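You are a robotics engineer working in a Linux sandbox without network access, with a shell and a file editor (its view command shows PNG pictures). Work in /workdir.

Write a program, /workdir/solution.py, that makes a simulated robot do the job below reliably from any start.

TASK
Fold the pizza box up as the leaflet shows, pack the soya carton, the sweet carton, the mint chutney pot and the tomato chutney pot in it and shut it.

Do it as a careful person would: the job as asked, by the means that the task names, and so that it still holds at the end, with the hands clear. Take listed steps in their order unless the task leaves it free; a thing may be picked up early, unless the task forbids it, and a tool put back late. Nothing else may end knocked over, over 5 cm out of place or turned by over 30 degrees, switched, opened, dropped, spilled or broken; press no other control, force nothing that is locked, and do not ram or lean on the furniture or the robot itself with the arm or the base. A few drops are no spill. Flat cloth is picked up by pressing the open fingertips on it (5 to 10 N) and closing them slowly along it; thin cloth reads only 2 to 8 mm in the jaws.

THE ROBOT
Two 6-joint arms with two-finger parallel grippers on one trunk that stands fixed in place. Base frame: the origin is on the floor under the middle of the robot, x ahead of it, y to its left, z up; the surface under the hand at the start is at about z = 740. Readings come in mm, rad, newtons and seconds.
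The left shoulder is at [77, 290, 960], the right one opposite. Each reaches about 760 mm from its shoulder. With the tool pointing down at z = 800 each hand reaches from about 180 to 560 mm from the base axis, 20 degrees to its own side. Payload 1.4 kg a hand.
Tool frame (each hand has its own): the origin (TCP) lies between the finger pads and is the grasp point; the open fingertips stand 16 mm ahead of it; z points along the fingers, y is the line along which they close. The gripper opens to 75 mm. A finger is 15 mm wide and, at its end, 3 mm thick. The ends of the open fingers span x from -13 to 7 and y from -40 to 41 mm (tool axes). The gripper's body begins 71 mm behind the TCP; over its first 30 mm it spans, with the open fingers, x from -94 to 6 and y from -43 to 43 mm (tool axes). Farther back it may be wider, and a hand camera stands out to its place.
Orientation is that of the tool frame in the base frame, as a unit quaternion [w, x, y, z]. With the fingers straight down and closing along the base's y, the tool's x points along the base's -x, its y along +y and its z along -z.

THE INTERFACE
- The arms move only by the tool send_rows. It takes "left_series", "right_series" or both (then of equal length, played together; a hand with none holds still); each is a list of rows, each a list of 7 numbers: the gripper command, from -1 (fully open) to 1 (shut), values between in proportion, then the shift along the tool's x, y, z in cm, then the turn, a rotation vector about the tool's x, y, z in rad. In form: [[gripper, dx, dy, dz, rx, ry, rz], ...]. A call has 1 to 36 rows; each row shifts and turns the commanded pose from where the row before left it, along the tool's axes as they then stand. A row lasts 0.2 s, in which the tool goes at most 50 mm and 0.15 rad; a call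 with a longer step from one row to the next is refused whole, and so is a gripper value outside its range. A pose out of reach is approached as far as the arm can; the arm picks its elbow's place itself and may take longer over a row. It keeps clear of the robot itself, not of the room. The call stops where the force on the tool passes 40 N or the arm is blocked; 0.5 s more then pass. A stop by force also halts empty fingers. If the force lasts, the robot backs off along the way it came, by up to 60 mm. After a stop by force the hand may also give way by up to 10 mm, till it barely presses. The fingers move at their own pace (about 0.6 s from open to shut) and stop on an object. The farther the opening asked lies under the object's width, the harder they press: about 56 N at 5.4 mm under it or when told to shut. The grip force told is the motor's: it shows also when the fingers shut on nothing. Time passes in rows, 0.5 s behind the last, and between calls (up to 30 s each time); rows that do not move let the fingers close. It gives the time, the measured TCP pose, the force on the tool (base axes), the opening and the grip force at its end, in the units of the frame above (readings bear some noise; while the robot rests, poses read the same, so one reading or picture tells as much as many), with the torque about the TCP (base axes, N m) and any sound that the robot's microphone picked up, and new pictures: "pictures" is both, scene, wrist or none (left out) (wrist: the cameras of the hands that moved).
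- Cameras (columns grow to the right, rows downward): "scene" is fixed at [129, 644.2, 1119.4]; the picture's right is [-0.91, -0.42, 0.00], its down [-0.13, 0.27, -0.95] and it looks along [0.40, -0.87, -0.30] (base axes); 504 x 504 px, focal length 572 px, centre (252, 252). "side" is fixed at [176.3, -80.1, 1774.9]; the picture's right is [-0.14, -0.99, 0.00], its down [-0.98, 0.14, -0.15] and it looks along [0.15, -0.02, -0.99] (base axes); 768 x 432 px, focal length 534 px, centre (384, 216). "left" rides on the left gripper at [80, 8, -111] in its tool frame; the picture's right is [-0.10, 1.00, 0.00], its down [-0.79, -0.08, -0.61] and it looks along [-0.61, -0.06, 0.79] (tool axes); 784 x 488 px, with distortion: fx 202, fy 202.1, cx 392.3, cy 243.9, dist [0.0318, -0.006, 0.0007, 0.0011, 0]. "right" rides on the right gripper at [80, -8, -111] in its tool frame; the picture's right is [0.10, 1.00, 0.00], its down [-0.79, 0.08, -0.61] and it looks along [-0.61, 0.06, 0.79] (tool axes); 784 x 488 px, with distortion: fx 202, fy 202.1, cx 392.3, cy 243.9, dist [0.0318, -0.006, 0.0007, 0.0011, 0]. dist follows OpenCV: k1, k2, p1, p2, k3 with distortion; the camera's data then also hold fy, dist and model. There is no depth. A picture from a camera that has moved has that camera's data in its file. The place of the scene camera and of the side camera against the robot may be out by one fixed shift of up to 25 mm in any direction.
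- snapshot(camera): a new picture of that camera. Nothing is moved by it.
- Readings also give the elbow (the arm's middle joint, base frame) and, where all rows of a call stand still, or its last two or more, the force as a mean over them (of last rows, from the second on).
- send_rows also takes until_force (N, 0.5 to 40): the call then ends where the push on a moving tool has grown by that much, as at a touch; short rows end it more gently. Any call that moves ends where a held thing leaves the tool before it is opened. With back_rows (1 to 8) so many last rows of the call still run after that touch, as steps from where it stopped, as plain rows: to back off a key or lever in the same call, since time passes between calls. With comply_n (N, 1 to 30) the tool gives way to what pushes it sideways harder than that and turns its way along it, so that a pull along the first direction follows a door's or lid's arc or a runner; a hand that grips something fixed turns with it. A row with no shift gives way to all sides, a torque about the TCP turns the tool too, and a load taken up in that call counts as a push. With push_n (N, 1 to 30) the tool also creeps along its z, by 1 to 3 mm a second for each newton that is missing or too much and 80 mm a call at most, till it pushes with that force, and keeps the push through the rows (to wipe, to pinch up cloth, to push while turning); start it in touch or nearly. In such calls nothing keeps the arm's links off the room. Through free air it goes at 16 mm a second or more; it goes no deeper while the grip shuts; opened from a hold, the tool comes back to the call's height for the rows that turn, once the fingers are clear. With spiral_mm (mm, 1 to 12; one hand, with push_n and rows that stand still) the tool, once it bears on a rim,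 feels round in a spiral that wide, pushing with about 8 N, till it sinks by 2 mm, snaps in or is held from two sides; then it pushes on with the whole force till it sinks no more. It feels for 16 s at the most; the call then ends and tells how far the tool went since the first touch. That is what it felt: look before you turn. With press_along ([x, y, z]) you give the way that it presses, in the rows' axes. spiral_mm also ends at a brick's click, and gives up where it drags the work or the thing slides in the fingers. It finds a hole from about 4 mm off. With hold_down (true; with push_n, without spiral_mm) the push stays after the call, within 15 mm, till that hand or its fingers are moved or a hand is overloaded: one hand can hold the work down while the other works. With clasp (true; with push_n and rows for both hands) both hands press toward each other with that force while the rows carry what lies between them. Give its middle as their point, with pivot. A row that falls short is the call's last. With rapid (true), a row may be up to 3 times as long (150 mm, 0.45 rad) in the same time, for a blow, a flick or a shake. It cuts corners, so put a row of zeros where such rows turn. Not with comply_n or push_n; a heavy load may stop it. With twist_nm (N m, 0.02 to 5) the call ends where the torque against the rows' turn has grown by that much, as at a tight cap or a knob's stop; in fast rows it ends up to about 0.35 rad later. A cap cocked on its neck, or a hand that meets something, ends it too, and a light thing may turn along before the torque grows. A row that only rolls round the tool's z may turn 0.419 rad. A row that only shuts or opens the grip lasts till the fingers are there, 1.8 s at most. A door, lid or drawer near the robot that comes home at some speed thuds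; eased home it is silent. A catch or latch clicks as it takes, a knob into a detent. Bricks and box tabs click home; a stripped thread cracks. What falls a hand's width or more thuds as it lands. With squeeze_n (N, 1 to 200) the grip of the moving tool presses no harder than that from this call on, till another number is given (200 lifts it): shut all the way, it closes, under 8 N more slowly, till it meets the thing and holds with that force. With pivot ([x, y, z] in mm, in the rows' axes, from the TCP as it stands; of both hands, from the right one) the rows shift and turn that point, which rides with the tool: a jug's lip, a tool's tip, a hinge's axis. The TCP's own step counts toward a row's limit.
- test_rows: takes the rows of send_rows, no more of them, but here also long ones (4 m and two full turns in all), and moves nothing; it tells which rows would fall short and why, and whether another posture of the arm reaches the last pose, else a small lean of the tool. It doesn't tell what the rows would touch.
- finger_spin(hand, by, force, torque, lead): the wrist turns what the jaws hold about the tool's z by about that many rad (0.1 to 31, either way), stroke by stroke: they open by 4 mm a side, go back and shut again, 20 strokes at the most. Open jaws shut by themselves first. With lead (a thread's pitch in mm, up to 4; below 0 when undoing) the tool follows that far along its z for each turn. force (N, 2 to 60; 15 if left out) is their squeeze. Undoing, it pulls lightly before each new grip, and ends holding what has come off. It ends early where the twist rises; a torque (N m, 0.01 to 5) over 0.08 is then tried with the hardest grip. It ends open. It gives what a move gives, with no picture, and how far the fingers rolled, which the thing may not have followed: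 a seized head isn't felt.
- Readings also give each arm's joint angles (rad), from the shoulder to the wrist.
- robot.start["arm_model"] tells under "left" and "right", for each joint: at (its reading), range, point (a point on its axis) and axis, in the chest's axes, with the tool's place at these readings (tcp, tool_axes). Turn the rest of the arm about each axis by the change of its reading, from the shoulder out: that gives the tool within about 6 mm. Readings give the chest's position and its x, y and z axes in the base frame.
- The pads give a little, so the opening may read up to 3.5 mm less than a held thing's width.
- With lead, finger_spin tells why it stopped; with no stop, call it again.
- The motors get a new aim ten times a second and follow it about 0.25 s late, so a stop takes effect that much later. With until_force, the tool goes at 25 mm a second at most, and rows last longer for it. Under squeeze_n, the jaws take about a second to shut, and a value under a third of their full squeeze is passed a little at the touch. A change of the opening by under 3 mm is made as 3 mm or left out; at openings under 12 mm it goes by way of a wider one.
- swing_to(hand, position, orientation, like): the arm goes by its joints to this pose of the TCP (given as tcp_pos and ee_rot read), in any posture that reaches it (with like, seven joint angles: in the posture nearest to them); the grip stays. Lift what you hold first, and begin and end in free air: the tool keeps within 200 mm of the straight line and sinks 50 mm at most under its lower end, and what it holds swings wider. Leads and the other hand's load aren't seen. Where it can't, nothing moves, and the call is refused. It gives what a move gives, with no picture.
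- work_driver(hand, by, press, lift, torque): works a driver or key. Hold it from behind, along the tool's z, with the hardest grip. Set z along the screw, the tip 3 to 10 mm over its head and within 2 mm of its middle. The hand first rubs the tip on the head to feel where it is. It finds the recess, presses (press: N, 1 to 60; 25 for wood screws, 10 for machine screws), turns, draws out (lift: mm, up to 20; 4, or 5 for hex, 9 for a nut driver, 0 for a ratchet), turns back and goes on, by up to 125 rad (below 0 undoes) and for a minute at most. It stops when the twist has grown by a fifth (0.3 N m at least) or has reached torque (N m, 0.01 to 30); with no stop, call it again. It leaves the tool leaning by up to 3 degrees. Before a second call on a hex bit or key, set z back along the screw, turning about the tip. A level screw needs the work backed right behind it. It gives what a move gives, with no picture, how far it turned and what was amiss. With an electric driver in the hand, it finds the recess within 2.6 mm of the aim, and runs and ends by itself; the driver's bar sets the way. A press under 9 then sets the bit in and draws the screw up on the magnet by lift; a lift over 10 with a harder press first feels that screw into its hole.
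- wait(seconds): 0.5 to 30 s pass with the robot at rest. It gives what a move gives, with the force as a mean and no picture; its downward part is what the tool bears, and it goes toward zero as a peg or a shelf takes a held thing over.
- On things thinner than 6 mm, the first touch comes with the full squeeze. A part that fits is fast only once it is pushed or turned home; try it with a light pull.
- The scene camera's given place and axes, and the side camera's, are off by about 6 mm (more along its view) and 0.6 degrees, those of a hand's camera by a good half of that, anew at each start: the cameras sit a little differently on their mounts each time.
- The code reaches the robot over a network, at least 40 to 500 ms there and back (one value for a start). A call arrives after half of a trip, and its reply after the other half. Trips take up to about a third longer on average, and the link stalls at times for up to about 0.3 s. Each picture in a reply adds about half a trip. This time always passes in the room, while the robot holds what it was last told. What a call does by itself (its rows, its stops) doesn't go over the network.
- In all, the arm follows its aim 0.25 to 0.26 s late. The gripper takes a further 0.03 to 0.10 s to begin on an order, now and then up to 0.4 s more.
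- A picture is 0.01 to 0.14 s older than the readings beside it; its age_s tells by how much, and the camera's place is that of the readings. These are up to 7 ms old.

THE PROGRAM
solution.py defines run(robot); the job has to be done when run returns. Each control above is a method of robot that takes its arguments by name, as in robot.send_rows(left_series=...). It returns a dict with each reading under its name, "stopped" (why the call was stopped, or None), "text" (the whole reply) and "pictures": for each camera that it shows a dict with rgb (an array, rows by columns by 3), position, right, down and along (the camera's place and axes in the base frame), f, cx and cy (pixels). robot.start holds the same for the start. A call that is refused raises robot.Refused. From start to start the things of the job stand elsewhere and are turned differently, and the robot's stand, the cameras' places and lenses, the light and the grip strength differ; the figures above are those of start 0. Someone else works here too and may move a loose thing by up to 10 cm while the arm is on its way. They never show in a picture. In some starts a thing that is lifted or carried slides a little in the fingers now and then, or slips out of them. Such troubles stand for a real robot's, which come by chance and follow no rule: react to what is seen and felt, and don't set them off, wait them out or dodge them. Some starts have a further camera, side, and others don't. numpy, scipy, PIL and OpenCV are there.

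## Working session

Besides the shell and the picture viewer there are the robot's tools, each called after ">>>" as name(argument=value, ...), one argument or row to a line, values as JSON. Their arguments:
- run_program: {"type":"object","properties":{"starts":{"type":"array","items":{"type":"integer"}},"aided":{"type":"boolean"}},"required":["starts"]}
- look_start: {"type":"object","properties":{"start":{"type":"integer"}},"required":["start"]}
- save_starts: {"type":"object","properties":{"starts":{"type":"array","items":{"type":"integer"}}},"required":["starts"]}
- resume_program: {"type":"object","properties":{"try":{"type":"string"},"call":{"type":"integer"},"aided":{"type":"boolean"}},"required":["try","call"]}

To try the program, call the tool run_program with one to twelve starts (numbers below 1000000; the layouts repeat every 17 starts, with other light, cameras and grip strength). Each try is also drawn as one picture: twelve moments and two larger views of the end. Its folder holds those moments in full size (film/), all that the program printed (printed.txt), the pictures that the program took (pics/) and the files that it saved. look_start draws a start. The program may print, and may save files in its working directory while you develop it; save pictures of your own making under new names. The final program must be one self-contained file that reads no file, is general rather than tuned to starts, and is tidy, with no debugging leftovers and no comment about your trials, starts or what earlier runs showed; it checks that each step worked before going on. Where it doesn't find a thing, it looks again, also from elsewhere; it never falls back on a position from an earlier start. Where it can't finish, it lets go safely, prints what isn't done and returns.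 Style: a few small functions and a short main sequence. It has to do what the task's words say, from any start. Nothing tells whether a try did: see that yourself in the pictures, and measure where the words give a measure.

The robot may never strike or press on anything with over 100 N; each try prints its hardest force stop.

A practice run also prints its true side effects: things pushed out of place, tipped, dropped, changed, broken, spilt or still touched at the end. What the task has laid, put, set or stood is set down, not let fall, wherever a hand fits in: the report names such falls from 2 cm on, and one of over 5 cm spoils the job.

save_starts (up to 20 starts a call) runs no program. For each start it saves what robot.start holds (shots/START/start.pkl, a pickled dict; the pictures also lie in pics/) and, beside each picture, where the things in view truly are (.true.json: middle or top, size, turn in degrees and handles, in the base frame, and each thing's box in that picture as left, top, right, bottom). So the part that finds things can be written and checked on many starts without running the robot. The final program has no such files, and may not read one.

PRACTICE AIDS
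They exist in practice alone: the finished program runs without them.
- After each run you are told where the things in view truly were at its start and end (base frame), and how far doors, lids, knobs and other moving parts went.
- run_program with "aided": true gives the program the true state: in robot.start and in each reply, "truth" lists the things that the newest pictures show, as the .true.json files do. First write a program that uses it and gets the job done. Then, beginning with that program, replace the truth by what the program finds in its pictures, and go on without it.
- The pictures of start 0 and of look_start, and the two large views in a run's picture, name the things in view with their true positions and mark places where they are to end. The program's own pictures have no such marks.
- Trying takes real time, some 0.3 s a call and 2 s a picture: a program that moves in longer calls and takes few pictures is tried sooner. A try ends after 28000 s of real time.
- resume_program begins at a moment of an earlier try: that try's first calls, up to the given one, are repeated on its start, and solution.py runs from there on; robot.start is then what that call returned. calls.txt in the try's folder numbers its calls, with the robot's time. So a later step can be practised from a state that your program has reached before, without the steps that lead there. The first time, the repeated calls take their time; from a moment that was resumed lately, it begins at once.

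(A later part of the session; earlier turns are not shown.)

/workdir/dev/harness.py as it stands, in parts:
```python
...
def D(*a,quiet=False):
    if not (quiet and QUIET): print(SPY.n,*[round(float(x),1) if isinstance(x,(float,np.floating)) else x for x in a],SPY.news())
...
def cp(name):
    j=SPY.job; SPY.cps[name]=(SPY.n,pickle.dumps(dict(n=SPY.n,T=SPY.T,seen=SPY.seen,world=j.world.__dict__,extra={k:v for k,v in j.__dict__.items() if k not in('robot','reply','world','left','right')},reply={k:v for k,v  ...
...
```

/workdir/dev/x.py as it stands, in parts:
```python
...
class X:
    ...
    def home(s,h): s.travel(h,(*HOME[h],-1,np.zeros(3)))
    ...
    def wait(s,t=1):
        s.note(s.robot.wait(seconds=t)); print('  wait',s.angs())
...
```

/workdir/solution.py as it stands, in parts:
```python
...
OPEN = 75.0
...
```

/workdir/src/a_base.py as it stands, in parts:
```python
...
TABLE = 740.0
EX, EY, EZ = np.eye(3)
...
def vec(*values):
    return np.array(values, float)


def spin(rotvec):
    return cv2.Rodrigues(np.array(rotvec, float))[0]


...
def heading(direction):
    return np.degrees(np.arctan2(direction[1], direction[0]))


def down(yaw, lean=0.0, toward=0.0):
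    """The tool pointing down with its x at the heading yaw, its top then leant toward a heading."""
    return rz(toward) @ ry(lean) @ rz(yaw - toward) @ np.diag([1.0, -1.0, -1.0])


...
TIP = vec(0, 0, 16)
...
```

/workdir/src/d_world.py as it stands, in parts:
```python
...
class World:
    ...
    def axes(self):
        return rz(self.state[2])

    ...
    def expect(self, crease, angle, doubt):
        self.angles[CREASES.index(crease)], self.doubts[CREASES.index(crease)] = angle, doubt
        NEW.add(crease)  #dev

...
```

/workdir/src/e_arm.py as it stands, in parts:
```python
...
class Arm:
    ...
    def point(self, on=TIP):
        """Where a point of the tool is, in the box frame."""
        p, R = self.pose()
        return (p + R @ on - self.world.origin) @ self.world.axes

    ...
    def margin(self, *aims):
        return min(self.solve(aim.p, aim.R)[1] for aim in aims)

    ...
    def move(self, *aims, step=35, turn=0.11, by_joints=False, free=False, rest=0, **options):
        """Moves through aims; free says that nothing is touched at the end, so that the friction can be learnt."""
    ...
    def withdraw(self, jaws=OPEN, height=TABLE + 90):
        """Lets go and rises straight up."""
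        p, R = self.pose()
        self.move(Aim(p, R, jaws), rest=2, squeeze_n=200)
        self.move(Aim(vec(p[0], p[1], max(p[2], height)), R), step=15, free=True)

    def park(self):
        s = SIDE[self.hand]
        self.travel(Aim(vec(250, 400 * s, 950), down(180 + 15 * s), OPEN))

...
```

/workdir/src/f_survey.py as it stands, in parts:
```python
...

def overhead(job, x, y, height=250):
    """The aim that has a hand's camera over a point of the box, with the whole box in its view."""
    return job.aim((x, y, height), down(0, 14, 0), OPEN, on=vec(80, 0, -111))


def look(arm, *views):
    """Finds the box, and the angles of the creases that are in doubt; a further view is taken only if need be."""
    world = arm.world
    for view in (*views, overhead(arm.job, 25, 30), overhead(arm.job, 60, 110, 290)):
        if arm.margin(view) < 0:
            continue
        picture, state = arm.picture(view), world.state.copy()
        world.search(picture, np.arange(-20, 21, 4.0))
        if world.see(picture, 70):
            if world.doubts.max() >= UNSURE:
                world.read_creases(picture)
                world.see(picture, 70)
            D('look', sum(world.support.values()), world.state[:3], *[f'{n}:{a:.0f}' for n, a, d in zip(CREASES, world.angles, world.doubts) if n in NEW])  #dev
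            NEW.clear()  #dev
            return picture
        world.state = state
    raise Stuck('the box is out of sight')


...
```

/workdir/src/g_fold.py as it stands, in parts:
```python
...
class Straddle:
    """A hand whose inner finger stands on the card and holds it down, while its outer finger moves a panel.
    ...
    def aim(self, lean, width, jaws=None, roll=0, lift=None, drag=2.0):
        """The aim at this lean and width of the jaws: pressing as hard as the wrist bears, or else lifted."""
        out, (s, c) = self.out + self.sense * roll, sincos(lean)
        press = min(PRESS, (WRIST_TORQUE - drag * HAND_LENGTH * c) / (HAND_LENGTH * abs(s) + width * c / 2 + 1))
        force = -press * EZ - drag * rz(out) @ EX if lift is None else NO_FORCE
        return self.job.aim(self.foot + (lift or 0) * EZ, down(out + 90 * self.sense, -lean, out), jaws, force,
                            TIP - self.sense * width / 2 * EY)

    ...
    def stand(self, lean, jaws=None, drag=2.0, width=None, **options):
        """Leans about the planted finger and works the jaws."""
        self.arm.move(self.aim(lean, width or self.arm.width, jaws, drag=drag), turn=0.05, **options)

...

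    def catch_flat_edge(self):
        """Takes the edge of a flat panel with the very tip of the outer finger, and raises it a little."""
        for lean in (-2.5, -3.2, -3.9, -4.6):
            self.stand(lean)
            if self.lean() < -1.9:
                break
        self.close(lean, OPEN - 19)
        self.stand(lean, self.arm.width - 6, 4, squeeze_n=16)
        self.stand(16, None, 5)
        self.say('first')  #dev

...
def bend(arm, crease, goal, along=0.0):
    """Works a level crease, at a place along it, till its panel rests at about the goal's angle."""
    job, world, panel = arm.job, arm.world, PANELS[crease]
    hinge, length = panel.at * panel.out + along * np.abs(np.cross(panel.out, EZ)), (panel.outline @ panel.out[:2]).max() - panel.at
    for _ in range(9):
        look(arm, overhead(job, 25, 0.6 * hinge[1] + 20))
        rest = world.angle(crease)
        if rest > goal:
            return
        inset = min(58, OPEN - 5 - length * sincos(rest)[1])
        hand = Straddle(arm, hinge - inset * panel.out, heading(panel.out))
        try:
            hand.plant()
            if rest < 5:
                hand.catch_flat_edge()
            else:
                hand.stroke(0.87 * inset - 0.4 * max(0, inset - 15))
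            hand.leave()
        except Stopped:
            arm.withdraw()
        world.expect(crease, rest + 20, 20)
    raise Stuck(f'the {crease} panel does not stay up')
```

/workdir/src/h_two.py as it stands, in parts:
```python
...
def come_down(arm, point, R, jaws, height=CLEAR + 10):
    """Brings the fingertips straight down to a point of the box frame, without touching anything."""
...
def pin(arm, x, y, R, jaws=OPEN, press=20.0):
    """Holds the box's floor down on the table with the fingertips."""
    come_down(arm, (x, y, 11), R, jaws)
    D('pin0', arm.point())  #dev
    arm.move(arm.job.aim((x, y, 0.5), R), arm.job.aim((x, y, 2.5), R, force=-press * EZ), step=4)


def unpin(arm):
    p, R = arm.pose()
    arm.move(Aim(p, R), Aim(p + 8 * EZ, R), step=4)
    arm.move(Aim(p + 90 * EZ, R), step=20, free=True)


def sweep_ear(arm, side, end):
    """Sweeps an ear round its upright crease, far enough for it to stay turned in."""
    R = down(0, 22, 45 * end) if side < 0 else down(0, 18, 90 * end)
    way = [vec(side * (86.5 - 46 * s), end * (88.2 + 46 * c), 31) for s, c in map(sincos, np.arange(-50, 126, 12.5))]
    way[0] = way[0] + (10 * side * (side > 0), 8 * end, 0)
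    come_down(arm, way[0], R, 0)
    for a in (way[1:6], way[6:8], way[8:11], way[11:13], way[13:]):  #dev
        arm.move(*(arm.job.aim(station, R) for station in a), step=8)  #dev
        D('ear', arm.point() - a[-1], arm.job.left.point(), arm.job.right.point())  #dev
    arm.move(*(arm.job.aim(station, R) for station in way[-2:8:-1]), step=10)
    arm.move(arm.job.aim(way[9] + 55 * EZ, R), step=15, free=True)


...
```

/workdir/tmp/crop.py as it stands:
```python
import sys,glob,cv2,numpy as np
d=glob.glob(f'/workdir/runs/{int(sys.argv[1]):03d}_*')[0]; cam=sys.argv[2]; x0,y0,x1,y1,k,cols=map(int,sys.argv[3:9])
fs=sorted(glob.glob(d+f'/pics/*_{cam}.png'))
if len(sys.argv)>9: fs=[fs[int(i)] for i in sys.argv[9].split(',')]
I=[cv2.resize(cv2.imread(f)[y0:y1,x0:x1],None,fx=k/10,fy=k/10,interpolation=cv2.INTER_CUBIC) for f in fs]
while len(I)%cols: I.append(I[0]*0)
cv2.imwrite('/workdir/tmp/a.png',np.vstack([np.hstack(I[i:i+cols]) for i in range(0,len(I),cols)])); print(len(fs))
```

>>> resume_program(
  try="041_start13",
  call=200,
  aided=true,
)

```text
start 13: the program ran to its end; ended at 562 s after 91 calls; force stops 0; side effects: none; picture: runs/045_start13/film.png
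truly, at the start (base frame, mm): pizza box middle [392.0, -180.0, 741.0], turned -172.0 degrees; soya carton middle [381.0, 186.0, 764.0], turned -101.0 degrees; pizza box inside top [393.0, -182.0, 743.0], turned -172.0 degrees; sweet carton middle [459.0, 171.0, 760.0], turned -101.0 degrees; mint chutney pot middle [231.0, 216.0, 763.0], turned -101.0 degrees; tomato chutney pot middle [305.0, 201.0, 763.0], turned -101.0 degrees; snack board middle [344.0, 194.0, 744.0], turned -101.0 degrees; pizza box right front ear middle [266.0, -79.0, 741.0], turned to -0.0 degrees (shut 90.0, open 0.0); pizza box right side middle [282.0, -195.0, 741.0], turned to 0.0 degrees (shut 90.0, open 0.0); pizza box inner wall middle [369.0, -9.0, 741.0], turned to 0.0 degrees (shut 90.0, open 0.0); pizza box front wall middle [376.0, -64.0, 741.0], turned to -0.0 degrees (shut 90.0, open 0.0); pizza box wall top middle [373.0, -36.0, 741.0], turned to -0.0 degrees (shut 90.0, open 0.0); pizza box right back ear middle [298.0, -310.0, 741.0], turned to 0.0 degrees (shut 90.0, open 0.0); pizza box left front ear middle [487.0, -48.0, 741.0], turned to -0.0 degrees (shut 90.0, open 0.0); pizza box back wall middle [408.0, -296.0, 741.0], turned to -0.0 degrees (shut 90.0, open 0.0); pizza box left side middle [503.0, -165.0, 741.0], turned to 0.0 degrees (shut 90.0, open 0.0)
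truly, at the end (base frame, mm): pizza box middle [380.0, -183.0, 742.0], turned -171.0 degrees; soya carton middle [381.0, 186.0, 764.0], turned -101.0 degrees; pizza box inside top [380.0, -184.0, 743.0], turned -171.0 degrees; sweet carton middle [459.0, 171.0, 760.0], turned -101.0 degrees; mint chutney pot middle [231.0, 216.0, 763.0], turned -101.0 degrees; tomato chutney pot middle [305.0, 201.0, 763.0], turned -101.0 degrees; pizza box left side middle [469.0, -169.0, 766.0], turned to 81.7 degrees (shut 90.0, open 0.0); pizza box left back ear middle [459.0, -271.0, 770.0], turned to 66.5 degrees (shut 90.0, open 0.0); pizza box left front ear middle [428.0, -73.0, 770.0], turned to 63.7 degrees (shut 90.0, open 0.0); pizza box back wall middle [397.0, -298.0, 742.0], turned to 0.0 degrees (shut 90.0, open 0.0); pizza box right back ear middle [331.0, -292.0, 770.0], turned to 64.6 degrees (shut 90.0, open 0.0); pizza box right side middle [291.0, -196.0, 766.0], turned to 81.9 degrees (shut 90.0, open 0.0); pizza box front wall middle [362.0, -67.0, 742.0], turned to 0.1 degrees (shut 90.0, open 0.0); pizza box right front ear middle [302.0, -93.0, 770.0], turned to 65.1 degrees (shut 90.0, open 0.0); pizza box wall top middle [358.0, -39.0, 742.0], turned to -0.0 degrees (shut 90.0, open 0.0); pizza box left lid wing middle [515.0, -397.0, 742.0], turned to 0.0 degrees (shut 90.0, open 0.0)
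truly, parts that move: pizza box right front ear turns from 90 (shut) to 0 (open) degrees: -0 at the start, -8.9 to 127.5 on the way, 65.1 at the end; pizza box right side turns from 90 (shut) to 0 (open) degrees: 0 at the start, 0 to 85.3 on the way, 81.9 at the end; pizza box inner wall turns from 90 (shut) to 0 (open) degrees: 0 at the start, 0 to 0 on the way, -0 at the end; pizza box front wall turns from 90 (shut) to 0 (open) degrees: -0 at the start, -0 to 0.1 on the way, 0.1 at the end; pizza box wall top turns from 90 (shut) to 0 (open) degrees: -0 at the start, -0 to -0 on the way, -0 at the end; pizza box right back ear turns from 90 (shut) to 0 (open) degrees: 0 at the start, -9 to 125.8 on the way, 64.6 at the end; pizza box left front ear turns from 90 (shut) to 0 (open) degrees: -0 at the start, -3.7 to 125.1 on the way, 63.7 at the end; pizza box back wall turns from 90 (shut) to 0 (open) degrees: -0 at the start, -0 to -0 on the way, 0 at the end
```

```bash
cd /workdir && ./pr
```

```text
runs/045_start13
201 look 129 [ 371.9 -186.6  187.8] 
208 pin0 [-33.5  49.5  11.4] 
209 pin [-35.2  50.6   5.8] [3.3, 1.4, 18.5] 
218 ear [-10.8   4.2   9.6] [ -87.3 -128.9   40.6] [-34.9  50.4   5.7]  fe-=18 side-=87
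219 ear [-11.4   3.3  10.9] [ -69.9 -121.4   41.9] [-34.8  50.4   5.7]  fe-=43
220 ear [-2.9 -3.9 -0.9] [ -44.9 -104.    30.1] [-34.8  50.4   5.7]  fe-=76
221 ear [-1.2 -5.1 -1.9] [-42.4 -85.3  29.1] [-34.8  50.4   5.7]  fe-=96
222 ear [-0.5 -6.2 -1.6] [-49.3 -68.   29.4] [-34.8  50.5   5.7]  fe-=125 side-=84
228 pin0 [32.6 50.  11.5]  fe-=64 side-=80
229 pin [32.8 50.2  4.3] [1.6, -1.4, 20.3]  side+=85
238 ear [7.1 5.5 5.9] [  83.6 -127.6   36.9] [32.8 50.2  4.3]  fe+=30
239 ear [7.2 2.5 4.2] [  65.7 -122.2   35.2] [32.8 50.2  4.3]  fe+=50
240 ear [ 4.6 -1.1  0.6] [  46.7 -101.2   31.6] [32.9 50.2  4.3]  fe+=78
241 ear [ 3.  -3.8 -0.9] [ 44.2 -84.1  30.1] [32.8 50.2  4.3]  fe+=99
242 ear [ 0.6 -3.2 -1.2] [ 49.4 -65.   29.8] [32.8 50.2  4.3]  fe+=128 side+=84
248 look 132 [ 370.6 -184.7  187.5] side+:84 front ear+:70 side-:79 front ear-:71  fe+=65 side+=83
256 pin0 [-32.7 -50.4   9.4] 
257 pin [-31.2 -49.4   8. ] [2.0, 0.0, 22.1] 
264 ear [-9.3 -0.8  5.2] [-31.  -49.4   7.9] [-85.8 132.3  36.2]  side-=89 be-=18
265 ear [-10.6   1.2   5.6] [-31.  -49.4   7.9] [-69.1 125.9  36.6]  be-=39
266 ear [-7.4  2.3  4.3] [-31.  -49.4   7.9] [-49.4 102.4  35.3]  be-=76
267 ear [-3.3  3.2  2.9] [-31.  -49.4   7.9] [-44.5  83.5  33.9]  be-=100
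268 ear [-3.2  3.3  2.1] [-31.  -49.4   7.9] [-52.   65.1  33.1]  side-=86 be-=131
277 pin0 [ 33.1 -50.6  10.8]  side-=82 be-=66
278 pin [ 31.4 -47.2   8.9] [1.4, -0.9, 19.8] 
281 ear [ 8.8 -4.8  3.8] [ 31.7 -47.4   8.6] [ 85.4 128.3  34.8]  side+=84 be+=25
282 ear [ 8.8 -3.1  3. ] [ 31.7 -47.4   8.6] [ 67.3 121.6  34. ]  be+=48
283 ear [ 3.4  0.8 -0.3] [ 31.8 -47.4   8.6] [ 45.4 100.9  30.7]  be+=78
284 ear [-0.2  2.5 -0.8] [ 31.8 -47.4   8.6] [41.  82.7 30.2]  be+=101
285 ear [-3.2  3.   0.3] [ 31.8 -47.4   8.6] [45.6 64.9 31.3]  side+=83 be+=126
291 look 138 [ 370.7 -185.6  187.5] side+:84 back ear+:70 side-:82 back ear-:67  be+=65
291 end t=562 
```

```bash
cd /workdir && python3 tmp/crop.py 45 right 150 0 650 420 18 1 -1
```

```text
1
```

View /workdir/tmp/a.png

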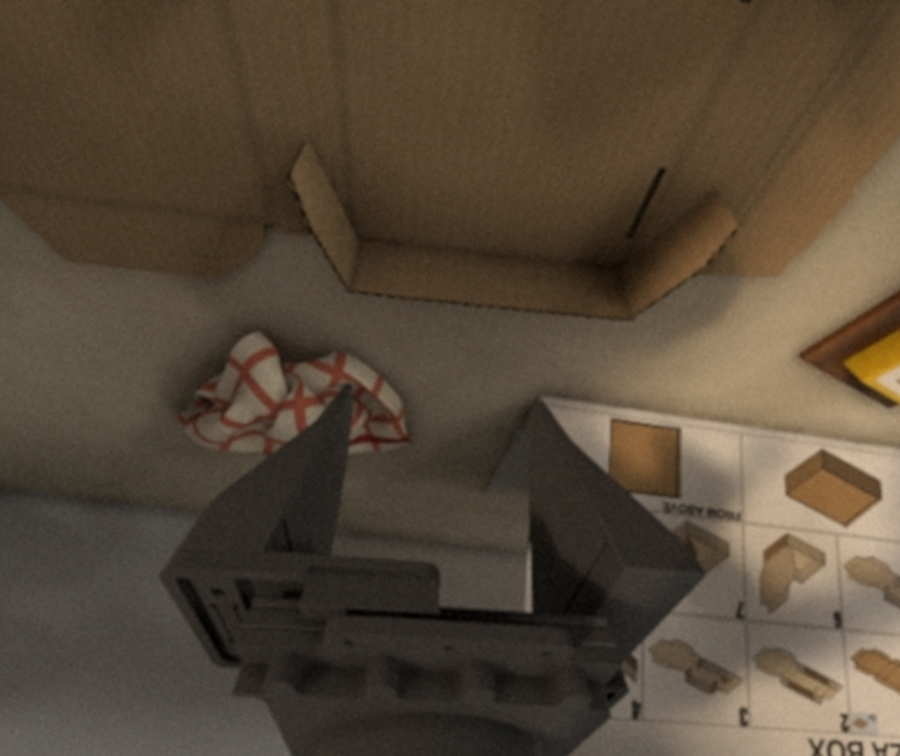

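```bash
cd /workdir && grep -n -A4 "^def overhead" runs/041_start13/solution.py; grep -n "overhead(" runs/041_start13/solution.py; grep look runs/041_start13/printed.txt runs/040_start13/printed.txt | cut -c30-170 | head -14; python3 tmp/crop.py 40 right 0 0 784 488 6 2 -1,-4
```

```text
97 look 112 [ 390.9 -180.7  186.7] {'side+': 86} 
110 look 109 [ 392.6 -180.7  186.3] {'side+': 86, 'side-': 7}  side-=7
124 look 111 [ 387.5 -180.7  186.6] {'side+': 86, 'side-': 24}  side-=22 box(395,-179,1,188,0)
139 look 119 [ 375.5 -183.6  187.4] {'side+': 86, 'side-': 32}  side-=29 box(384,-182,1,189,0)
159 look 126 [ 373.5 -181.6  187.2] {'side+': 85, 'side-': 64}  side-=65 box(382,-182,1,189,0)
175 look 127 [ 372.9 -183.6  187.4] {'side+': 85, 'side-': 75}  fe-=-0 side-=76 be-=-0
188 look 113 [ 372.5 -183.7  187.5] {'side+': 85, 'side-': 81}  fe-=-4 side-=82 be-=-4
200 look 111 [ 372.5 -184.5  187.6] {'side+': 85, 'side-': 83}  fe-=-4 side-=83 be-=-4 box(380,-183,1,189,0)
201 look 98 [ 373.  -186.1  187.6] {'side+': 85, 'side-': 83} 
218 look 90 [ 397.5 -186.6  195.4] {'side+': 85, 'front ear+': 75, 'side-': 83}  box(405,-185,1,197,0)
234 look 79 [ 370.2 -146.5  187.9] {'side+': 85, 'front ear+': 75, 'side-': 83, 'front ear-': 80}  box(384,-192,1,189,0)
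250 look 68 [ 386.8 -105.5  190.5] {'side+': 85, 'front ear+': 75, 'back ear+': 80, 'side-': 83, 'front ear-': 80}  fe+=25 side+=86 inner=1 f
17 look 140 [ 385.3 -182.5  186.9] {}  box(392,-180,0,188,0)
38 look 138 [ 389.7 -181.4  186.5] {'side+': 19} 
2
```

View /workdir/tmp/a.png

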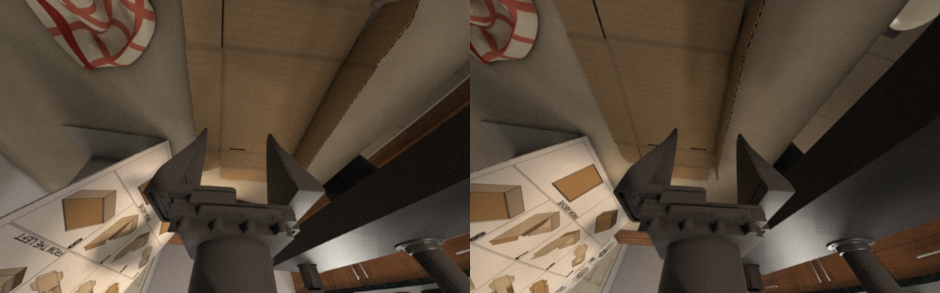

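```bash
cd /workdir && grep -n -A16 "^def look" runs/041_start13/solution.py | cut -c1-170; grep -n "look(" runs/041_start13/solution.py | cut -c1-200; grep -n -B1 -A3 "look(arm" runs/041_start13/solution.py | tail -8 | cut -c1-170
```

```text
714:def look(arm, aim=None, **options):
715-    """Finds the box and the angles of the creases that are in doubt, in a new picture."""
716-    world, picture = arm.world, arm.picture(aim, **options)
717-    world.loosen()
718-    if not locate(arm.job, picture):
719-        raise Stuck('the box is out of sight')
720-    if world.doubts.max() >= UNSURE:
721-        world.read_creases(picture)
722-        world.see(picture)
723-    D('look', sum(world.support.values()), world.state[:3], {n: round(a) for n, a in zip(CREASES, world.angles) if abs(a) > 1})  #dev
724-    return picture
725-
726-
727-def begin(job):
728-    """Takes both hands out of each other's way."""
729-    for arm in sorted((job.left, job.right), key=lambda arm: -SIDE[arm.hand] * arm.pose()[0][1]):
730-        s = SIDE[arm.hand]
714:def look(arm, aim=None, **options):
816:        look(arm, Straddle(arm, hinge - 65 * panel.out, heading(panel.out)).aim(0, OPEN, OPEN, lift=90), height=TABLE + 110)
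931:        look(j.right,j.aim((0,60*e,100),down(-90*e)),height=0); turn_ear(j.right,s,e); j.world.expect(('front' if e<0 else 'back')+' ear'+'+-'[s<0],80,9)
932:    look(j.right,j.aim((0,0,130),down(0)),height=0); cp('ears'); peek()
716-    world, picture = arm.world, arm.picture(aim, **options)
717-    world.loosen()
--
815-    for _ in range(9):
816:        look(arm, Straddle(arm, hinge - 65 * panel.out, heading(panel.out)).aim(0, OPEN, OPEN, lift=90), height=TABLE + 110)
817-        rest = world.angle(crease)
818-        if rest > goal:
819-            return
```

```bash
cd /workdir && python3 - <<'E'
s=open('src/f_survey.py').read()
s=s.replace('''def overhead(job, x, y, height=250):''','''def overhead(job, x, y, height=300):''').replace("down(0, 14, 0), OPEN, on=vec(80, 0, -111))","down(0), OPEN, on=vec(80, 0, -111))")
s=s.replace("overhead(arm.job, 25, 30), overhead(arm.job, 60, 110, 290))","overhead(arm.job, 55, 30), overhead(arm.job, 80, 110, 330))")
open('src/f_survey.py','w').write(s)
s=open('src/g_fold.py').read()
s=s.replace("look(arm, overhead(job, 25, 0.6 * hinge[1] + 20))","look(arm, Straddle(arm, hinge - 65 * panel.out, heading(panel.out)).aim(0, OPEN, OPEN, lift=90))")
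s=s.replace("def catch_flat_edge(self):","def catch_flat_edge(self, lift=16):").replace("self.stand(16, None, 5)","self.stand(lift, None, 5)").replace("hand.catch_flat_edge()","hand.catch_flat_edge(26 if crease == 'inner' else 16)")
open('src/g_fold.py','w').write(s)
s=open('src/h_two.py').read()
s=s.replace("    way = [vec(side * (86.5 - 46 * s), end * (88.2 + 46 * c), 31) for s, c","    way = [vec(side * (86.5 - 46 * s), end * (88.2 + 46 * c), 31 - 8 * max(c, 0)) for s, c")
s+='''

# Stations of the hand that rolls the front: y and z of its leading fingertip, its lean, the jaws' width, and its push along y and z.
ROLL = vec((-218, 8, 26, 0, 0, 0), (-195, 10, 26, 0, 0, 0), (-172, 29, 26, 0, 1, 1), (-153, 44, 26, 0, 1.5, 1.5),
           (-132, 59, 24, 10, 2, 1.5), (-109, 67, 20, 45, 3, 0.5), (-88, 68, 18, 70, 3, 0), (-68, 66, 18, 70, 3, -1),
           (-58, 61, 20, 42, 2, -3), (-61, 36, 8, 37, 0, -4), (-71, 18, 2, 25, 0, -2), (-79, 11, 0, 18, 0, 0))


def roll_front(holder, pusher):
    """Raises the front wall, rolls its top and the inner wall over the ears and pinches the tabs home."""
    job = holder.job
    way = [job.aim((0, y, z), spin(np.radians(lean) * EX) @ down(0, 15), width, (0, fy, fz), TIP - width / 2 * EY)
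           for y, z, lean, width, fy, fz in ROLL]
    D('margins', np.array([pusher.margin(a) for a in way]) * 10)  #dev
    pin(holder, 0, 50, down(90, 25, 90))
    come_down(pusher, (0, *ROLL[0, :2]), job.world.axes.T @ way[0].R, 0)
    for a in way[1:]:  #dev
        pusher.move(a, step=7)  #dev
        D('roll', pusher.point(a.at), pusher.width)  #dev
    pusher.move(job.aim((0, -88.2, 11), down(0, 15), 0), rest=3)
    D('pinch', pusher.point(), pusher.width)  #dev
    pusher.withdraw(30)
    unpin(holder)
'''
open('src/h_two.py','w').write(s)
E
cat > dev/x2.py <<'E'
def experiment(j):
    for m in '+-':
        for e in ('front','back'): j.world.expect(e+' ear'+m,65,3)
    bend(j.right,'inner',25,22); cp('strip')
    roll_front(j.right,j.left); j.left.park()
    for n in ('front','top','inner','front ear+','front ear-','side+','side-'): j.world.expect(n,90,2)
    look(j.right); cp('roll')
E
./mk x2 45 ears
```

```text
045_start13 291
```

>>> resume_program(
  try="045_start13",
  call=291,
  aided=true,
)

```text
start 13: the program ran to its end; ended at 748 s after 99 calls; force stops 0; side effects: none; picture: runs/046_start13/film.png
truly, at the start (base frame, mm): pizza box middle [392.0, -180.0, 741.0], turned -172.0 degrees; soya carton middle [381.0, 186.0, 764.0], turned -101.0 degrees; pizza box inside top [393.0, -182.0, 743.0], turned -172.0 degrees; sweet carton middle [459.0, 171.0, 760.0], turned -101.0 degrees; mint chutney pot middle [231.0, 216.0, 763.0], turned -101.0 degrees; tomato chutney pot middle [305.0, 201.0, 763.0], turned -101.0 degrees; snack board middle [344.0, 194.0, 744.0], turned -101.0 degrees; pizza box right front ear middle [266.0, -79.0, 741.0], turned to -0.0 degrees (shut 90.0, open 0.0); pizza box right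 side middle [282.0, -195.0, 741.0], turned to 0.0 degrees (shut 90.0, open 0.0); pizza box inner wall middle [369.0, -9.0, 741.0], turned to 0.0 degrees (shut 90.0, open 0.0); pizza box front wall middle [376.0, -64.0, 741.0], turned to -0.0 degrees (shut 90.0, open 0.0); pizza box wall top middle [373.0, -36.0, 741.0], turned to -0.0 degrees (shut 90.0, open 0.0); pizza box right back ear middle [298.0, -310.0, 741.0], turned to 0.0 degrees (shut 90.0, open 0.0); pizza box left front ear middle [487.0, -48.0, 741.0], turned to -0.0 degrees (shut 90.0, open 0.0); pizza box back wall middle [408.0, -296.0, 741.0], turned to -0.0 degrees (shut 90.0, open 0.0); pizza box left side middle [503.0, -165.0, 741.0], turned to 0.0 degrees (shut 90.0, open 0.0)
truly, at the end (base frame, mm): pizza box middle [388.0, -230.0, 742.0], turned -171.0 degrees; soya carton middle [381.0, 186.0, 764.0], turned -101.0 degrees; pizza box inside top [388.0, -232.0, 743.0], turned -171.0 degrees; sweet carton middle [459.0, 171.0, 760.0], turned -101.0 degrees; mint chutney pot middle [231.0, 216.0, 763.0], turned -101.0 degrees; tomato chutney pot middle [305.0, 201.0, 763.0], turned -101.0 degrees; pizza box inner wall middle [368.0, -106.0, 811.0], turned to 35.8 degrees (shut 90.0, open 0.0); pizza box left side middle [479.0, -216.0, 766.0], turned to 77.9 degrees (shut 90.0, open 0.0); pizza box left front ear middle [436.0, -127.0, 772.0], turned to 77.7 degrees (shut 90.0, open 0.0); pizza box left back ear middle [470.0, -318.0, 771.0], turned to 65.6 degrees (shut 90.0, open 0.0); pizza box wall top middle [368.0, -107.0, 783.0], turned to 6.3 degrees (shut 90.0, open 0.0); pizza box right side middle [298.0, -245.0, 766.0], turned to 78.0 degrees (shut 90.0, open 0.0); pizza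 box front wall middle [371.0, -124.0, 761.0], turned to 50.8 degrees (shut 90.0, open 0.0); pizza box right front ear middle [310.0, -148.0, 772.0], turned to 77.8 degrees (shut 90.0, open 0.0); pizza box right back ear middle [338.0, -341.0, 771.0], turned to 63.8 degrees (shut 90.0, open 0.0); pizza box back wall middle [407.0, -346.0, 741.0], turned to -0.0 degrees (shut 90.0, open 0.0)
truly, parts that move: pizza box right front ear turns from 90 (shut) to 0 (open) degrees: -0 at the start, -8.9 to 127.5 on the way, 77.8 at the end; pizza box right side turns from 90 (shut) to 0 (open) degrees: 0 at the start, 0 to 85.3 on the way, 78 at the end; pizza box inner wall turns from 90 (shut) to 0 (open) degrees: 0 at the start, -0.2 to 66.3 on the way, 35.8 at the end; pizza box front wall turns from 90 (shut) to 0 (open) degrees: -0 at the start, -0.4 to 93.7 on the way, 50.8 at the end; pizza box wall top turns from 90 (shut) to 0 (open) degrees: -0 at the start, -0 to 17.9 on the way, 6.3 at the end; pizza box right back ear turns from 90 (shut) to 0 (open) degrees: 0 at the start, -9 to 125.8 on the way, 63.8 at the end; pizza box left front ear turns from 90 (shut) to 0 (open) degrees: -0 at the start, -3.7 to 125.1 on the way, 77.7 at the end; pizza box back wall turns from 90 (shut) to 0 (open) degrees: -0 at the start, -0 to -0 on the way, -0 at the end
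```

```bash
cd /workdir && ./pr
```

```text
runs/046_start13
292 look 164 [ 370.1 -186.   187.5] front ear+:65 back ear+:64 front ear-:63 back ear-:66 
306 close [ 7.8 -0.1  1.8] [73.1 -0.8 -0.2] w 65.3 9 F 26  box(379,-179,1,189,0)
308 first [8.8 0.3 3.1] [63.3 -0.1 30.4] w 61.0 5 F 19  inner=21 top=16
311 look 172 [ 370.3 -184.   187.8] inner:8  inner=4 top=1
319 close [ 1.8 -0.5  1.5] [70.4 -0.2  0.5] w 68.6 13 F 25 
320 lean [ 5.2 -1.4  3.1] [57.2 -1.  33.4] w 60.2 7 F 19  inner=27 top=16 box(379,-181,1,189,0)
321 close [ 5.1 -1.2  3. ] [57.1 -0.9 33.4] w 60.2 7 F 20 
324 look 163 [ 370.4 -185.   187.8] inner:14  inner=9 top=2
334 close [-0.3 -0.1  1.5] [69.9 -0.7 -0. ] w 70.2 10 F 25  inner=7
335 lean [ 4.  -1.9  3.8] [56.6 -2.  34.2] w 60.8 6 F 19  inner=34 top=16
336 close [ 3.9 -1.9  3.6] [56.2 -2.  34. ] w 60.5 6 F 20 
339 look 172 [ 371.  -186.6  187.8] inner:19  inner=13 top=3
348 close [ 0.3 -0.9  2. ] [74.3 -0.7  1.2] w 74.0 11 F 26  inner=12 top=2
349 lean [ 7.1 -0.1  4. ] [57.4 -0.7 33.1] w 58.1 3 F 17  inner=40 top=15 box(380,-184,1,189,0)
351 close [11.1  0.4  3. ] [50.7  0.4 26.8] w 46.2 9 F 21  inner=38 top=9 box(382,-194,1,189,0)
354 look 163 [ 372.7 -201.5  188.2] inner:20  inner=16 top=2 box(382,-198,1,189,0)
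359 close [ 0.6 -0.4  1.4] [70.5 -1.6  0. ] w 69.9 7 F 24  inner=15
360 lean [ 7.1 -1.2  3.1] [55.  -1.3 30.9] w 55.4 6 F 19  inner=46 top=14
362 close [ 9.1 -2.1  3.3] [53.9 -1.8 31. ] w 52.7 7 F 19  inner=47 top=12 be-=66 box(383,-201,1,189,0)
365 look 173 [ 373.7 -205.6  188.3] inner:27  inner=22 top=3
365 margins [ 8.4  9.2 10.2 10.3 10.1 10.1 10.   9.8  9.5  7.5  5.9  5.6] 
368 pin0 [ 1.2 50.2  9.8] 
373 roll [   3.7 -198.8    8.7] 0.0 
374 roll [   2.9 -184.9   24.5] 0.0  inner=33 top=8
375 roll [   2.2 -159.4   45.6] 0.0  inner=52 front=9 top=15
376 roll [   2.3 -138.6   58.8] 9.2  side+=82 inner=63 front=22 top=18
377 roll [   1.9 -103.    75.2] 44.3  fe+=77 side+=74 inner=61 front=55 top=16 fe-=76 side-=72
378 roll [  1.6 -77.7  79.1] 69.9  fe+=85 inner=54 front=77 top=14 fe-=85
379 roll [  1.4 -59.5  74.4] 69.9  fe+=96 front=90 top=13 fe-=98
380 roll [  1.2 -53.4  70.4] 41.6  fe+=100 side+=76 inner=57 front=93 top=14 fe-=102 side-=75
381 roll [  0.7 -52.8  66.8] 38.6  inner=62 fe-=103 side-=75
382 roll [ -0.2 -56.8  62.9] 24.3  fe+=106 side+=77 inner=63 front=94 top=16 fe-=105 side-=77
383 roll [ -0.5 -60.4  61.3] 18.1  top=17
384 pinch [ -2.8 -68.5  60.7] 0.0  fe+=103 inner=66 fe-=103 side-=78
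390 look 137 [ 378.9 -232.   187.9] front:90 top:90 inner:90 side+:90 front ear+:90 side-:80 front ear-:89  fe+=78 side+=78 inner=36 front=51 top=6 fe-=78 box(388,-230,1,189,0)
390 end t=748 
```

```bash
cd /workdir && cat > solution.py <<'E'
def run(robot):
    for c in ('right','left','scene'): robot.snapshot(camera=c)
    r=robot.wait(seconds=0.5); print(r['left_force'],r['left_tcp_pos'],r['right_force'])
    print('\n'*3000)
E
```

```text
(no output)
```

>>> resume_program(
  try="046_start13",
  call=383,
)

```text
start 13: the program ran to its end; ended at 733 s after 4 calls; force stops 0; side effects: snack box is still touched; snack box inner is still touched; picture: runs/047_start13/film.png
truly, at the start (base frame, mm): pizza box middle [392.0, -180.0, 741.0], turned -172.0 degrees; soya carton middle [381.0, 186.0, 764.0], turned -101.0 degrees; pizza box inside top [393.0, -182.0, 743.0], turned -172.0 degrees; sweet carton middle [459.0, 171.0, 760.0], turned -101.0 degrees; mint chutney pot middle [231.0, 216.0, 763.0], turned -101.0 degrees; tomato chutney pot middle [305.0, 201.0, 763.0], turned -101.0 degrees; snack board middle [344.0, 194.0, 744.0], turned -101.0 degrees; pizza box right front ear middle [266.0, -79.0, 741.0], turned to -0.0 degrees (shut 90.0, open 0.0); pizza box right side middle [282.0, -195.0, 741.0], turned to 0.0 degrees (shut 90.0, open 0.0); pizza box inner wall middle [369.0, -9.0, 741.0], turned to 0.0 degrees (shut 90.0, open 0.0); pizza box front wall middle [376.0, -64.0, 741.0], turned to -0.0 degrees (shut 90.0, open 0.0); pizza box wall top middle [373.0, -36.0, 741.0], turned to -0.0 degrees (shut 90.0, open 0.0); pizza box right back ear middle [298.0, -310.0, 741.0], turned to 0.0 degrees (shut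 90.0, open 0.0); pizza box left front ear middle [487.0, -48.0, 741.0], turned to -0.0 degrees (shut 90.0, open 0.0); pizza box back wall middle [408.0, -296.0, 741.0], turned to -0.0 degrees (shut 90.0, open 0.0); pizza box left side middle [503.0, -165.0, 741.0], turned to 0.0 degrees (shut 90.0, open 0.0)
truly, at the end (base frame, mm): pizza box middle [383.0, -202.0, 741.0], turned -171.0 degrees; soya carton middle [381.0, 186.0, 764.0], turned -101.0 degrees; pizza box inside top [383.0, -203.0, 743.0], turned -171.0 degrees; sweet carton middle [459.0, 171.0, 760.0], turned -101.0 degrees; mint chutney pot middle [231.0, 216.0, 763.0], turned -101.0 degrees; tomato chutney pot middle [305.0, 201.0, 763.0], turned -101.0 degrees; pizza box inner wall middle [373.0, -141.0, 800.0], turned to 64.6 degrees (shut 90.0, open 0.0); pizza box wall top middle [369.0, -116.0, 795.0], turned to 17.2 degrees (shut 90.0, open 0.0); pizza box front wall middle [368.0, -113.0, 767.0], turned to 93.5 degrees (shut 90.0, open 0.0); pizza box back wall middle [401.0, -317.0, 741.0], turned to 0.0 degrees (shut 90.0, open 0.0); pizza box right front ear middle [306.0, -133.0, 772.0], turned to 105.7 degrees (shut 90.0, open 0.0); pizza box right back ear middle [332.0, -312.0, 771.0], turned to 63.8 degrees (shut 90.0, open 0.0); pizza box left back ear middle [465.0, -290.0, 771.0], turned to 65.6 degrees (shut 90.0, open 0.0); pizza box left front ear middle [434.0, -112.0, 772.0], turned to 105.7 degrees (shut 90.0, open 0.0); pizza box right side middle [292.0, -216.0, 766.0], turned to 77.3 degrees (shut 90.0, open 0.0); pizza box left side middle [473.0, -187.0, 766.0], turned to 77.3 degrees (shut 90.0, open 0.0)
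truly, parts that move: pizza box right front ear turns from 90 (shut) to 0 (open) degrees: -0 at the start, -0 to 105.7 on the way, 105.7 at the end; pizza box right side turns from 90 (shut) to 0 (open) degrees: 0 at the start, 0 to 81.9 on the way, 77.3 at the end; pizza box inner wall turns from 90 (shut) to 0 (open) degrees: 0 at the start, -0.2 to 64.6 on the way, 64.6 at the end; pizza box front wall turns from 90 (shut) to 0 (open) degrees: -0 at the start, -0.4 to 93.7 on the way, 93.5 at the end; pizza box wall top turns from 90 (shut) to 0 (open) degrees: -0 at the start, -0 to 17.9 on the way, 17.2 at the end; pizza box right back ear turns from 90 (shut) to 0 (open) degrees: 0 at the start, 0 to 64.6 on the way, 63.8 at the end; pizza box left front ear turns from 90 (shut) to 0 (open) degrees: -0 at the start, -0 to 105.7 on the way, 105.7 at the end; pizza box back wall turns from 90 (shut) to 0 (open) degrees: -0 at the start, -0 to -0 on the way, 0 at the end
```

```bash
cd /workdir && ./pr; python3 - <<'E'
import cv2,glob,numpy as np
d=sorted(glob.glob('runs/*'))[-1]
def g(c,x0,y0,x1,y1,k):
    im=cv2.imread(sorted(glob.glob(d+f'/pics/*_{c}.png'))[-1])[y0:y1,x0:x1]
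    return cv2.resize(cv2.convertScaleAbs(im,alpha=1.7),(640,440),interpolation=cv2.INTER_CUBIC)
cv2.imwrite('tmp/a.png',np.hstack([g('right',240,150,560,370,2),g('left',150,50,630,380,2)]))
E
```

```text
runs/047_start13
[-3.6, 4.6, 12.3] [364.2, -135.0, 818.6] [2.1, -0.5, 21.4]
```

View /workdir/tmp/a.png

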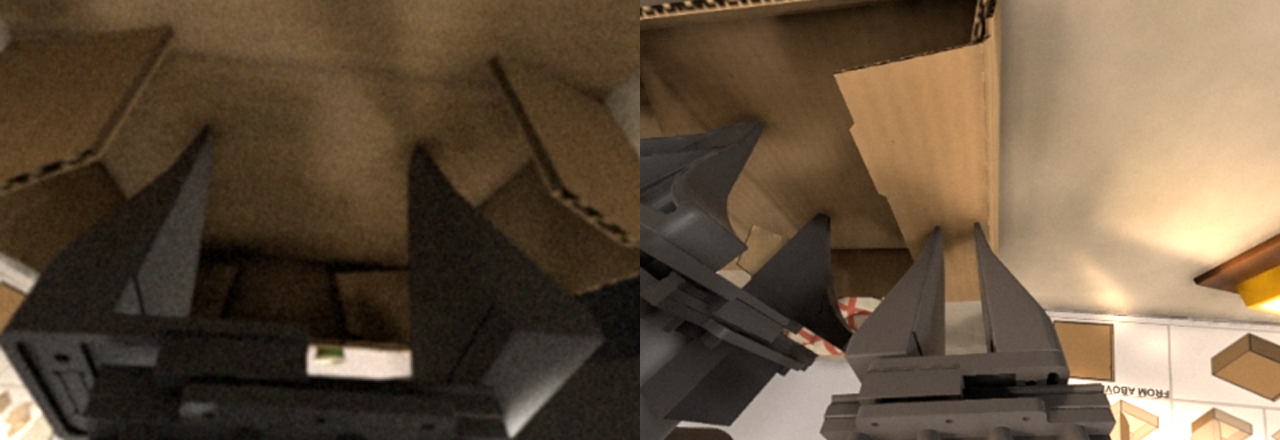

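```bash
cd /workdir && cat > dev/x2.py <<'E'
ROLL = vec((-218, 8, 26, 0, 0, 0), (-195, 10, 26, 0, 0, 0), (-172, 27, 26, 0, 1, 0), (-153, 42, 26, 0, 1, 0),
           (-132, 56, 24, 10, 1, 0), (-109, 65, 20, 45, 1, 0), (-88, 67, 15, 65, 0, 0), (-72, 66, 12, 65, 0, -1),
           (-62, 60, 10, 65, 0, -2), (-60, 50, 8, 60, 0, -3), (-62, 38, 6, 55, 0, -3), (-68, 26, 3, 42, 0, -3), (-75, 16, 1, 28, 0, -2), (-79, 11, 0, 18, 0, 0))
def experiment(j):
    roll_front(j.right,j.left); j.left.park()
    for n in ('front','top','inner','front ear+','front ear-','side+','side-'): j.world.expect(n,90,2)
    look(j.right); cp('roll')
E
./mk x2 46 strip
```

```text
046_start13 365
```

>>> resume_program(
  try="046_start13",
  call=365,
  aided=true,
)

```text
start 13: the program ran to its end; ended at 757 s after 33 calls; force stops 0; side effects: none; picture: runs/048_start13/film.png
truly, at the start (base frame, mm): pizza box middle [392.0, -180.0, 741.0], turned -172.0 degrees; soya carton middle [381.0, 186.0, 764.0], turned -101.0 degrees; pizza box inside top [393.0, -182.0, 743.0], turned -172.0 degrees; sweet carton middle [459.0, 171.0, 760.0], turned -101.0 degrees; mint chutney pot middle [231.0, 216.0, 763.0], turned -101.0 degrees; tomato chutney pot middle [305.0, 201.0, 763.0], turned -101.0 degrees; snack board middle [344.0, 194.0, 744.0], turned -101.0 degrees; pizza box right front ear middle [266.0, -79.0, 741.0], turned to -0.0 degrees (shut 90.0, open 0.0); pizza box right side middle [282.0, -195.0, 741.0], turned to 0.0 degrees (shut 90.0, open 0.0); pizza box inner wall middle [369.0, -9.0, 741.0], turned to 0.0 degrees (shut 90.0, open 0.0); pizza box front wall middle [376.0, -64.0, 741.0], turned to -0.0 degrees (shut 90.0, open 0.0); pizza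 box wall top middle [373.0, -36.0, 741.0], turned to -0.0 degrees (shut 90.0, open 0.0); pizza box right back ear middle [298.0, -310.0, 741.0], turned to 0.0 degrees (shut 90.0, open 0.0); pizza box left front ear middle [487.0, -48.0, 741.0], turned to -0.0 degrees (shut 90.0, open 0.0); pizza box back wall middle [408.0, -296.0, 741.0], turned to -0.0 degrees (shut 90.0, open 0.0); pizza box left side middle [503.0, -165.0, 741.0], turned to 0.0 degrees (shut 90.0, open 0.0)
truly, at the end (base frame, mm): pizza box middle [383.0, -202.0, 742.0], turned -171.0 degrees; soya carton middle [381.0, 186.0, 764.0], turned -101.0 degrees; pizza box inside top [383.0, -203.0, 743.0], turned -171.0 degrees; sweet carton middle [459.0, 171.0, 760.0], turned -101.0 degrees; mint chutney pot middle [231.0, 216.0, 763.0], turned -101.0 degrees; tomato chutney pot middle [305.0, 201.0, 763.0], turned -101.0 degrees; pizza box left back ear middle [462.0, -290.0, 769.0], turned to 65.6 degrees (shut 90.0, open 0.0); pizza box left side middle [471.0, -187.0, 766.0], turned to 83.1 degrees (shut 90.0, open 0.0); pizza box inner wall middle [366.0, -98.0, 800.0], turned to 71.7 degrees (shut 90.0, open 0.0); pizza box right back ear middle [336.0, -311.0, 768.0], turned to 63.8 degrees (shut 90.0, open 0.0); pizza box right side middle [295.0, -216.0, 767.0], turned to 85.6 degrees (shut 90.0, open 0.0); pizza box left front ear middle [428.0, -101.0, 770.0], turned to 81.5 degrees (shut 90.0, open 0.0); pizza box back wall middle [402.0, -317.0, 742.0], turned to 0.0 degrees (shut 90.0, open 0.0); pizza box wall top middle [363.0, -79.0, 783.0], turned to 25.6 degrees (shut 90.0, open 0.0); pizza box right front ear middle [309.0, -121.0, 769.0], turned to 83.5 degrees (shut 90.0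, open 0.0); pizza box front wall middle [365.0, -95.0, 761.0], turned to 49.8 degrees (shut 90.0, open 0.0)
truly, parts that move: pizza box right front ear turns from 90 (shut) to 0 (open) degrees: -0 at the start, -0 to 118.6 on the way, 83.5 at the end; pizza box right side turns from 90 (shut) to 0 (open) degrees: 0 at the start, 0 to 87.6 on the way, 85.6 at the end; pizza box inner wall turns from 90 (shut) to 0 (open) degrees: 0 at the start, -0.2 to 128.3 on the way, 71.7 at the end; pizza box front wall turns from 90 (shut) to 0 (open) degrees: -0 at the start, -0.4 to 90.6 on the way, 49.8 at the end; pizza box wall top turns from 90 (shut) to 0 (open) degrees: -0 at the start, -0 to 55.5 on the way, 25.6 at the end; pizza box right back ear turns from 90 (shut) to 0 (open) degrees: 0 at the start, 0 to 64.6 on the way, 63.8 at the end; pizza box left front ear turns from 90 (shut) to 0 (open) degrees: -0 at the start, -0 to 133.3 on the way, 81.5 at the end; pizza box back wall turns from 90 (shut) to 0 (open) degrees: -0 at the start, -0 to -0 on the way, 0 at the end
```

```bash
cd /workdir && ./pr
```

```text
runs/048_start13
365 margins [ 8.4  9.2 10.2 10.3 10.1 10.1 10.   8.8  8.   7.5  7.1  6.4  5.9  5.6] 
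369 pin0 [ 1.2 49.9 10. ] 
379 roll [  -0.1 -192.6   11.8] 0.0 
380 roll [  -0.  -188.6   19. ] 0.0  inner=27 top=6
381 roll [   0.  -179.6   30. ] 0.0  inner=40 top=10
382 roll [  -0.  -145.1   50.5] 10.0  inner=70 front=11 top=17
383 roll [  -0.1 -123.5   57.9] 44.3  side+=81 inner=84 front=25 side-=80
384 roll [   0.4 -104.2   62.7] 65.1  fe+=67 side+=77 inner=93 front=33 fe-=67 side-=77
385 roll [ -0.1 -87.4  64.5] 65.1  fe+=85 front=49 fe-=86
386 roll [ -0.2 -72.9  62.6] 65.3  fe+=103 side+=78 front=63 top=16 fe-=104
387 roll [ -0.7 -60.4  58.1] 59.1  fe+=119 side+=84 front=75 fe-=121 side-=83
388 roll [ -0.7 -53.8  53.1] 55.4  fe+=88 front=83 fe-=133 side-=91
389 roll [ -0.9 -56.2  33.5] 42.4  side+=86 inner=117 front=88 fe-=89 side-=86
390 roll [ -1.  -64.3  28.9] 27.8  fe+=90 inner=128 front=90
391 roll [ -1.  -72.   27.2] 20.2  side+=87 inner=127 top=28 side-=87
392 pinch [ -0.8 -86.8  26. ] 8.1  inner=123 top=56
398 look 169 [ 371.3 -202.9  188.2] front:93 top:90 inner:90 side+:87 front ear+:90 side-:83 front ear-:90  fe+=84 side+=86 inner=72 front=50 top=26 fe-=82 side-=83
398 end t=757 
```

```bash
cd /workdir && python3 - <<'E'
s=open('src/h_two.py').read()
a=s.index('# Stations of the hand that rolls'); b=s.index('def roll_front')
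s=s[:a]+'''# Stations of the hand that rolls the front: y and z of its leading fingertip, its lean, the jaws' width and its push downward.
ROLL = vec((-215, 4, 24, 0, 0), (-193, 4, 24, 0, 0), (-186, 14, 26, 0, 0), (-177, 30, 26, 0, 0), (-163, 49, 26, 0, 0),
           (-144, 65, 24, 10, 0), (-118, 77, 20, 45, 0), (-92, 80, 15, 65, 0), (-72, 75, 12, 65, 0),
           (-60, 62, 10, 65, 1), (-59, 48, 8, 60, 3), (-61, 34, 6, 55, 4), (-67, 22, 3, 42, 4), (-74, 13, 1, 28, 3), (-79, 10, 0, 18, 2))


'''+s[b:]
s=s.replace('''spin(np.radians(lean) * EX) @ down(0, 15), width, (0, fy, fz), TIP - width / 2 * EY)
           for y, z, lean, width, fy, fz in ROLL]''','''spin(np.radians(lean) * EX) @ down(0, np.interp(y, (-160, -80), (0, 15))), width, -push * EZ,
                   TIP - width / 2 * EY) for y, z, lean, width, push in ROLL]''')
s=s.replace("    pusher.withdraw(30)\n","    pusher.withdraw(30, TABLE + 140)\n")
open('src/h_two.py','w').write(s)
E
cat > dev/x2.py <<'E'
def experiment(j):
    for m in '+-':
        for e in ('front','back'): j.world.expect(e+' ear'+m,65,3)
    bend(j.right,'inner',10,22); cp('strip')
    roll_front(j.right,j.left); j.left.park()
    for n in ('front','top','inner','front ear+','front ear-','side+','side-'): j.world.expect(n,90,2)
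    look(j.right); cp('roll')
E
./mk x2 45 ears
```

```text
045_start13 291
```

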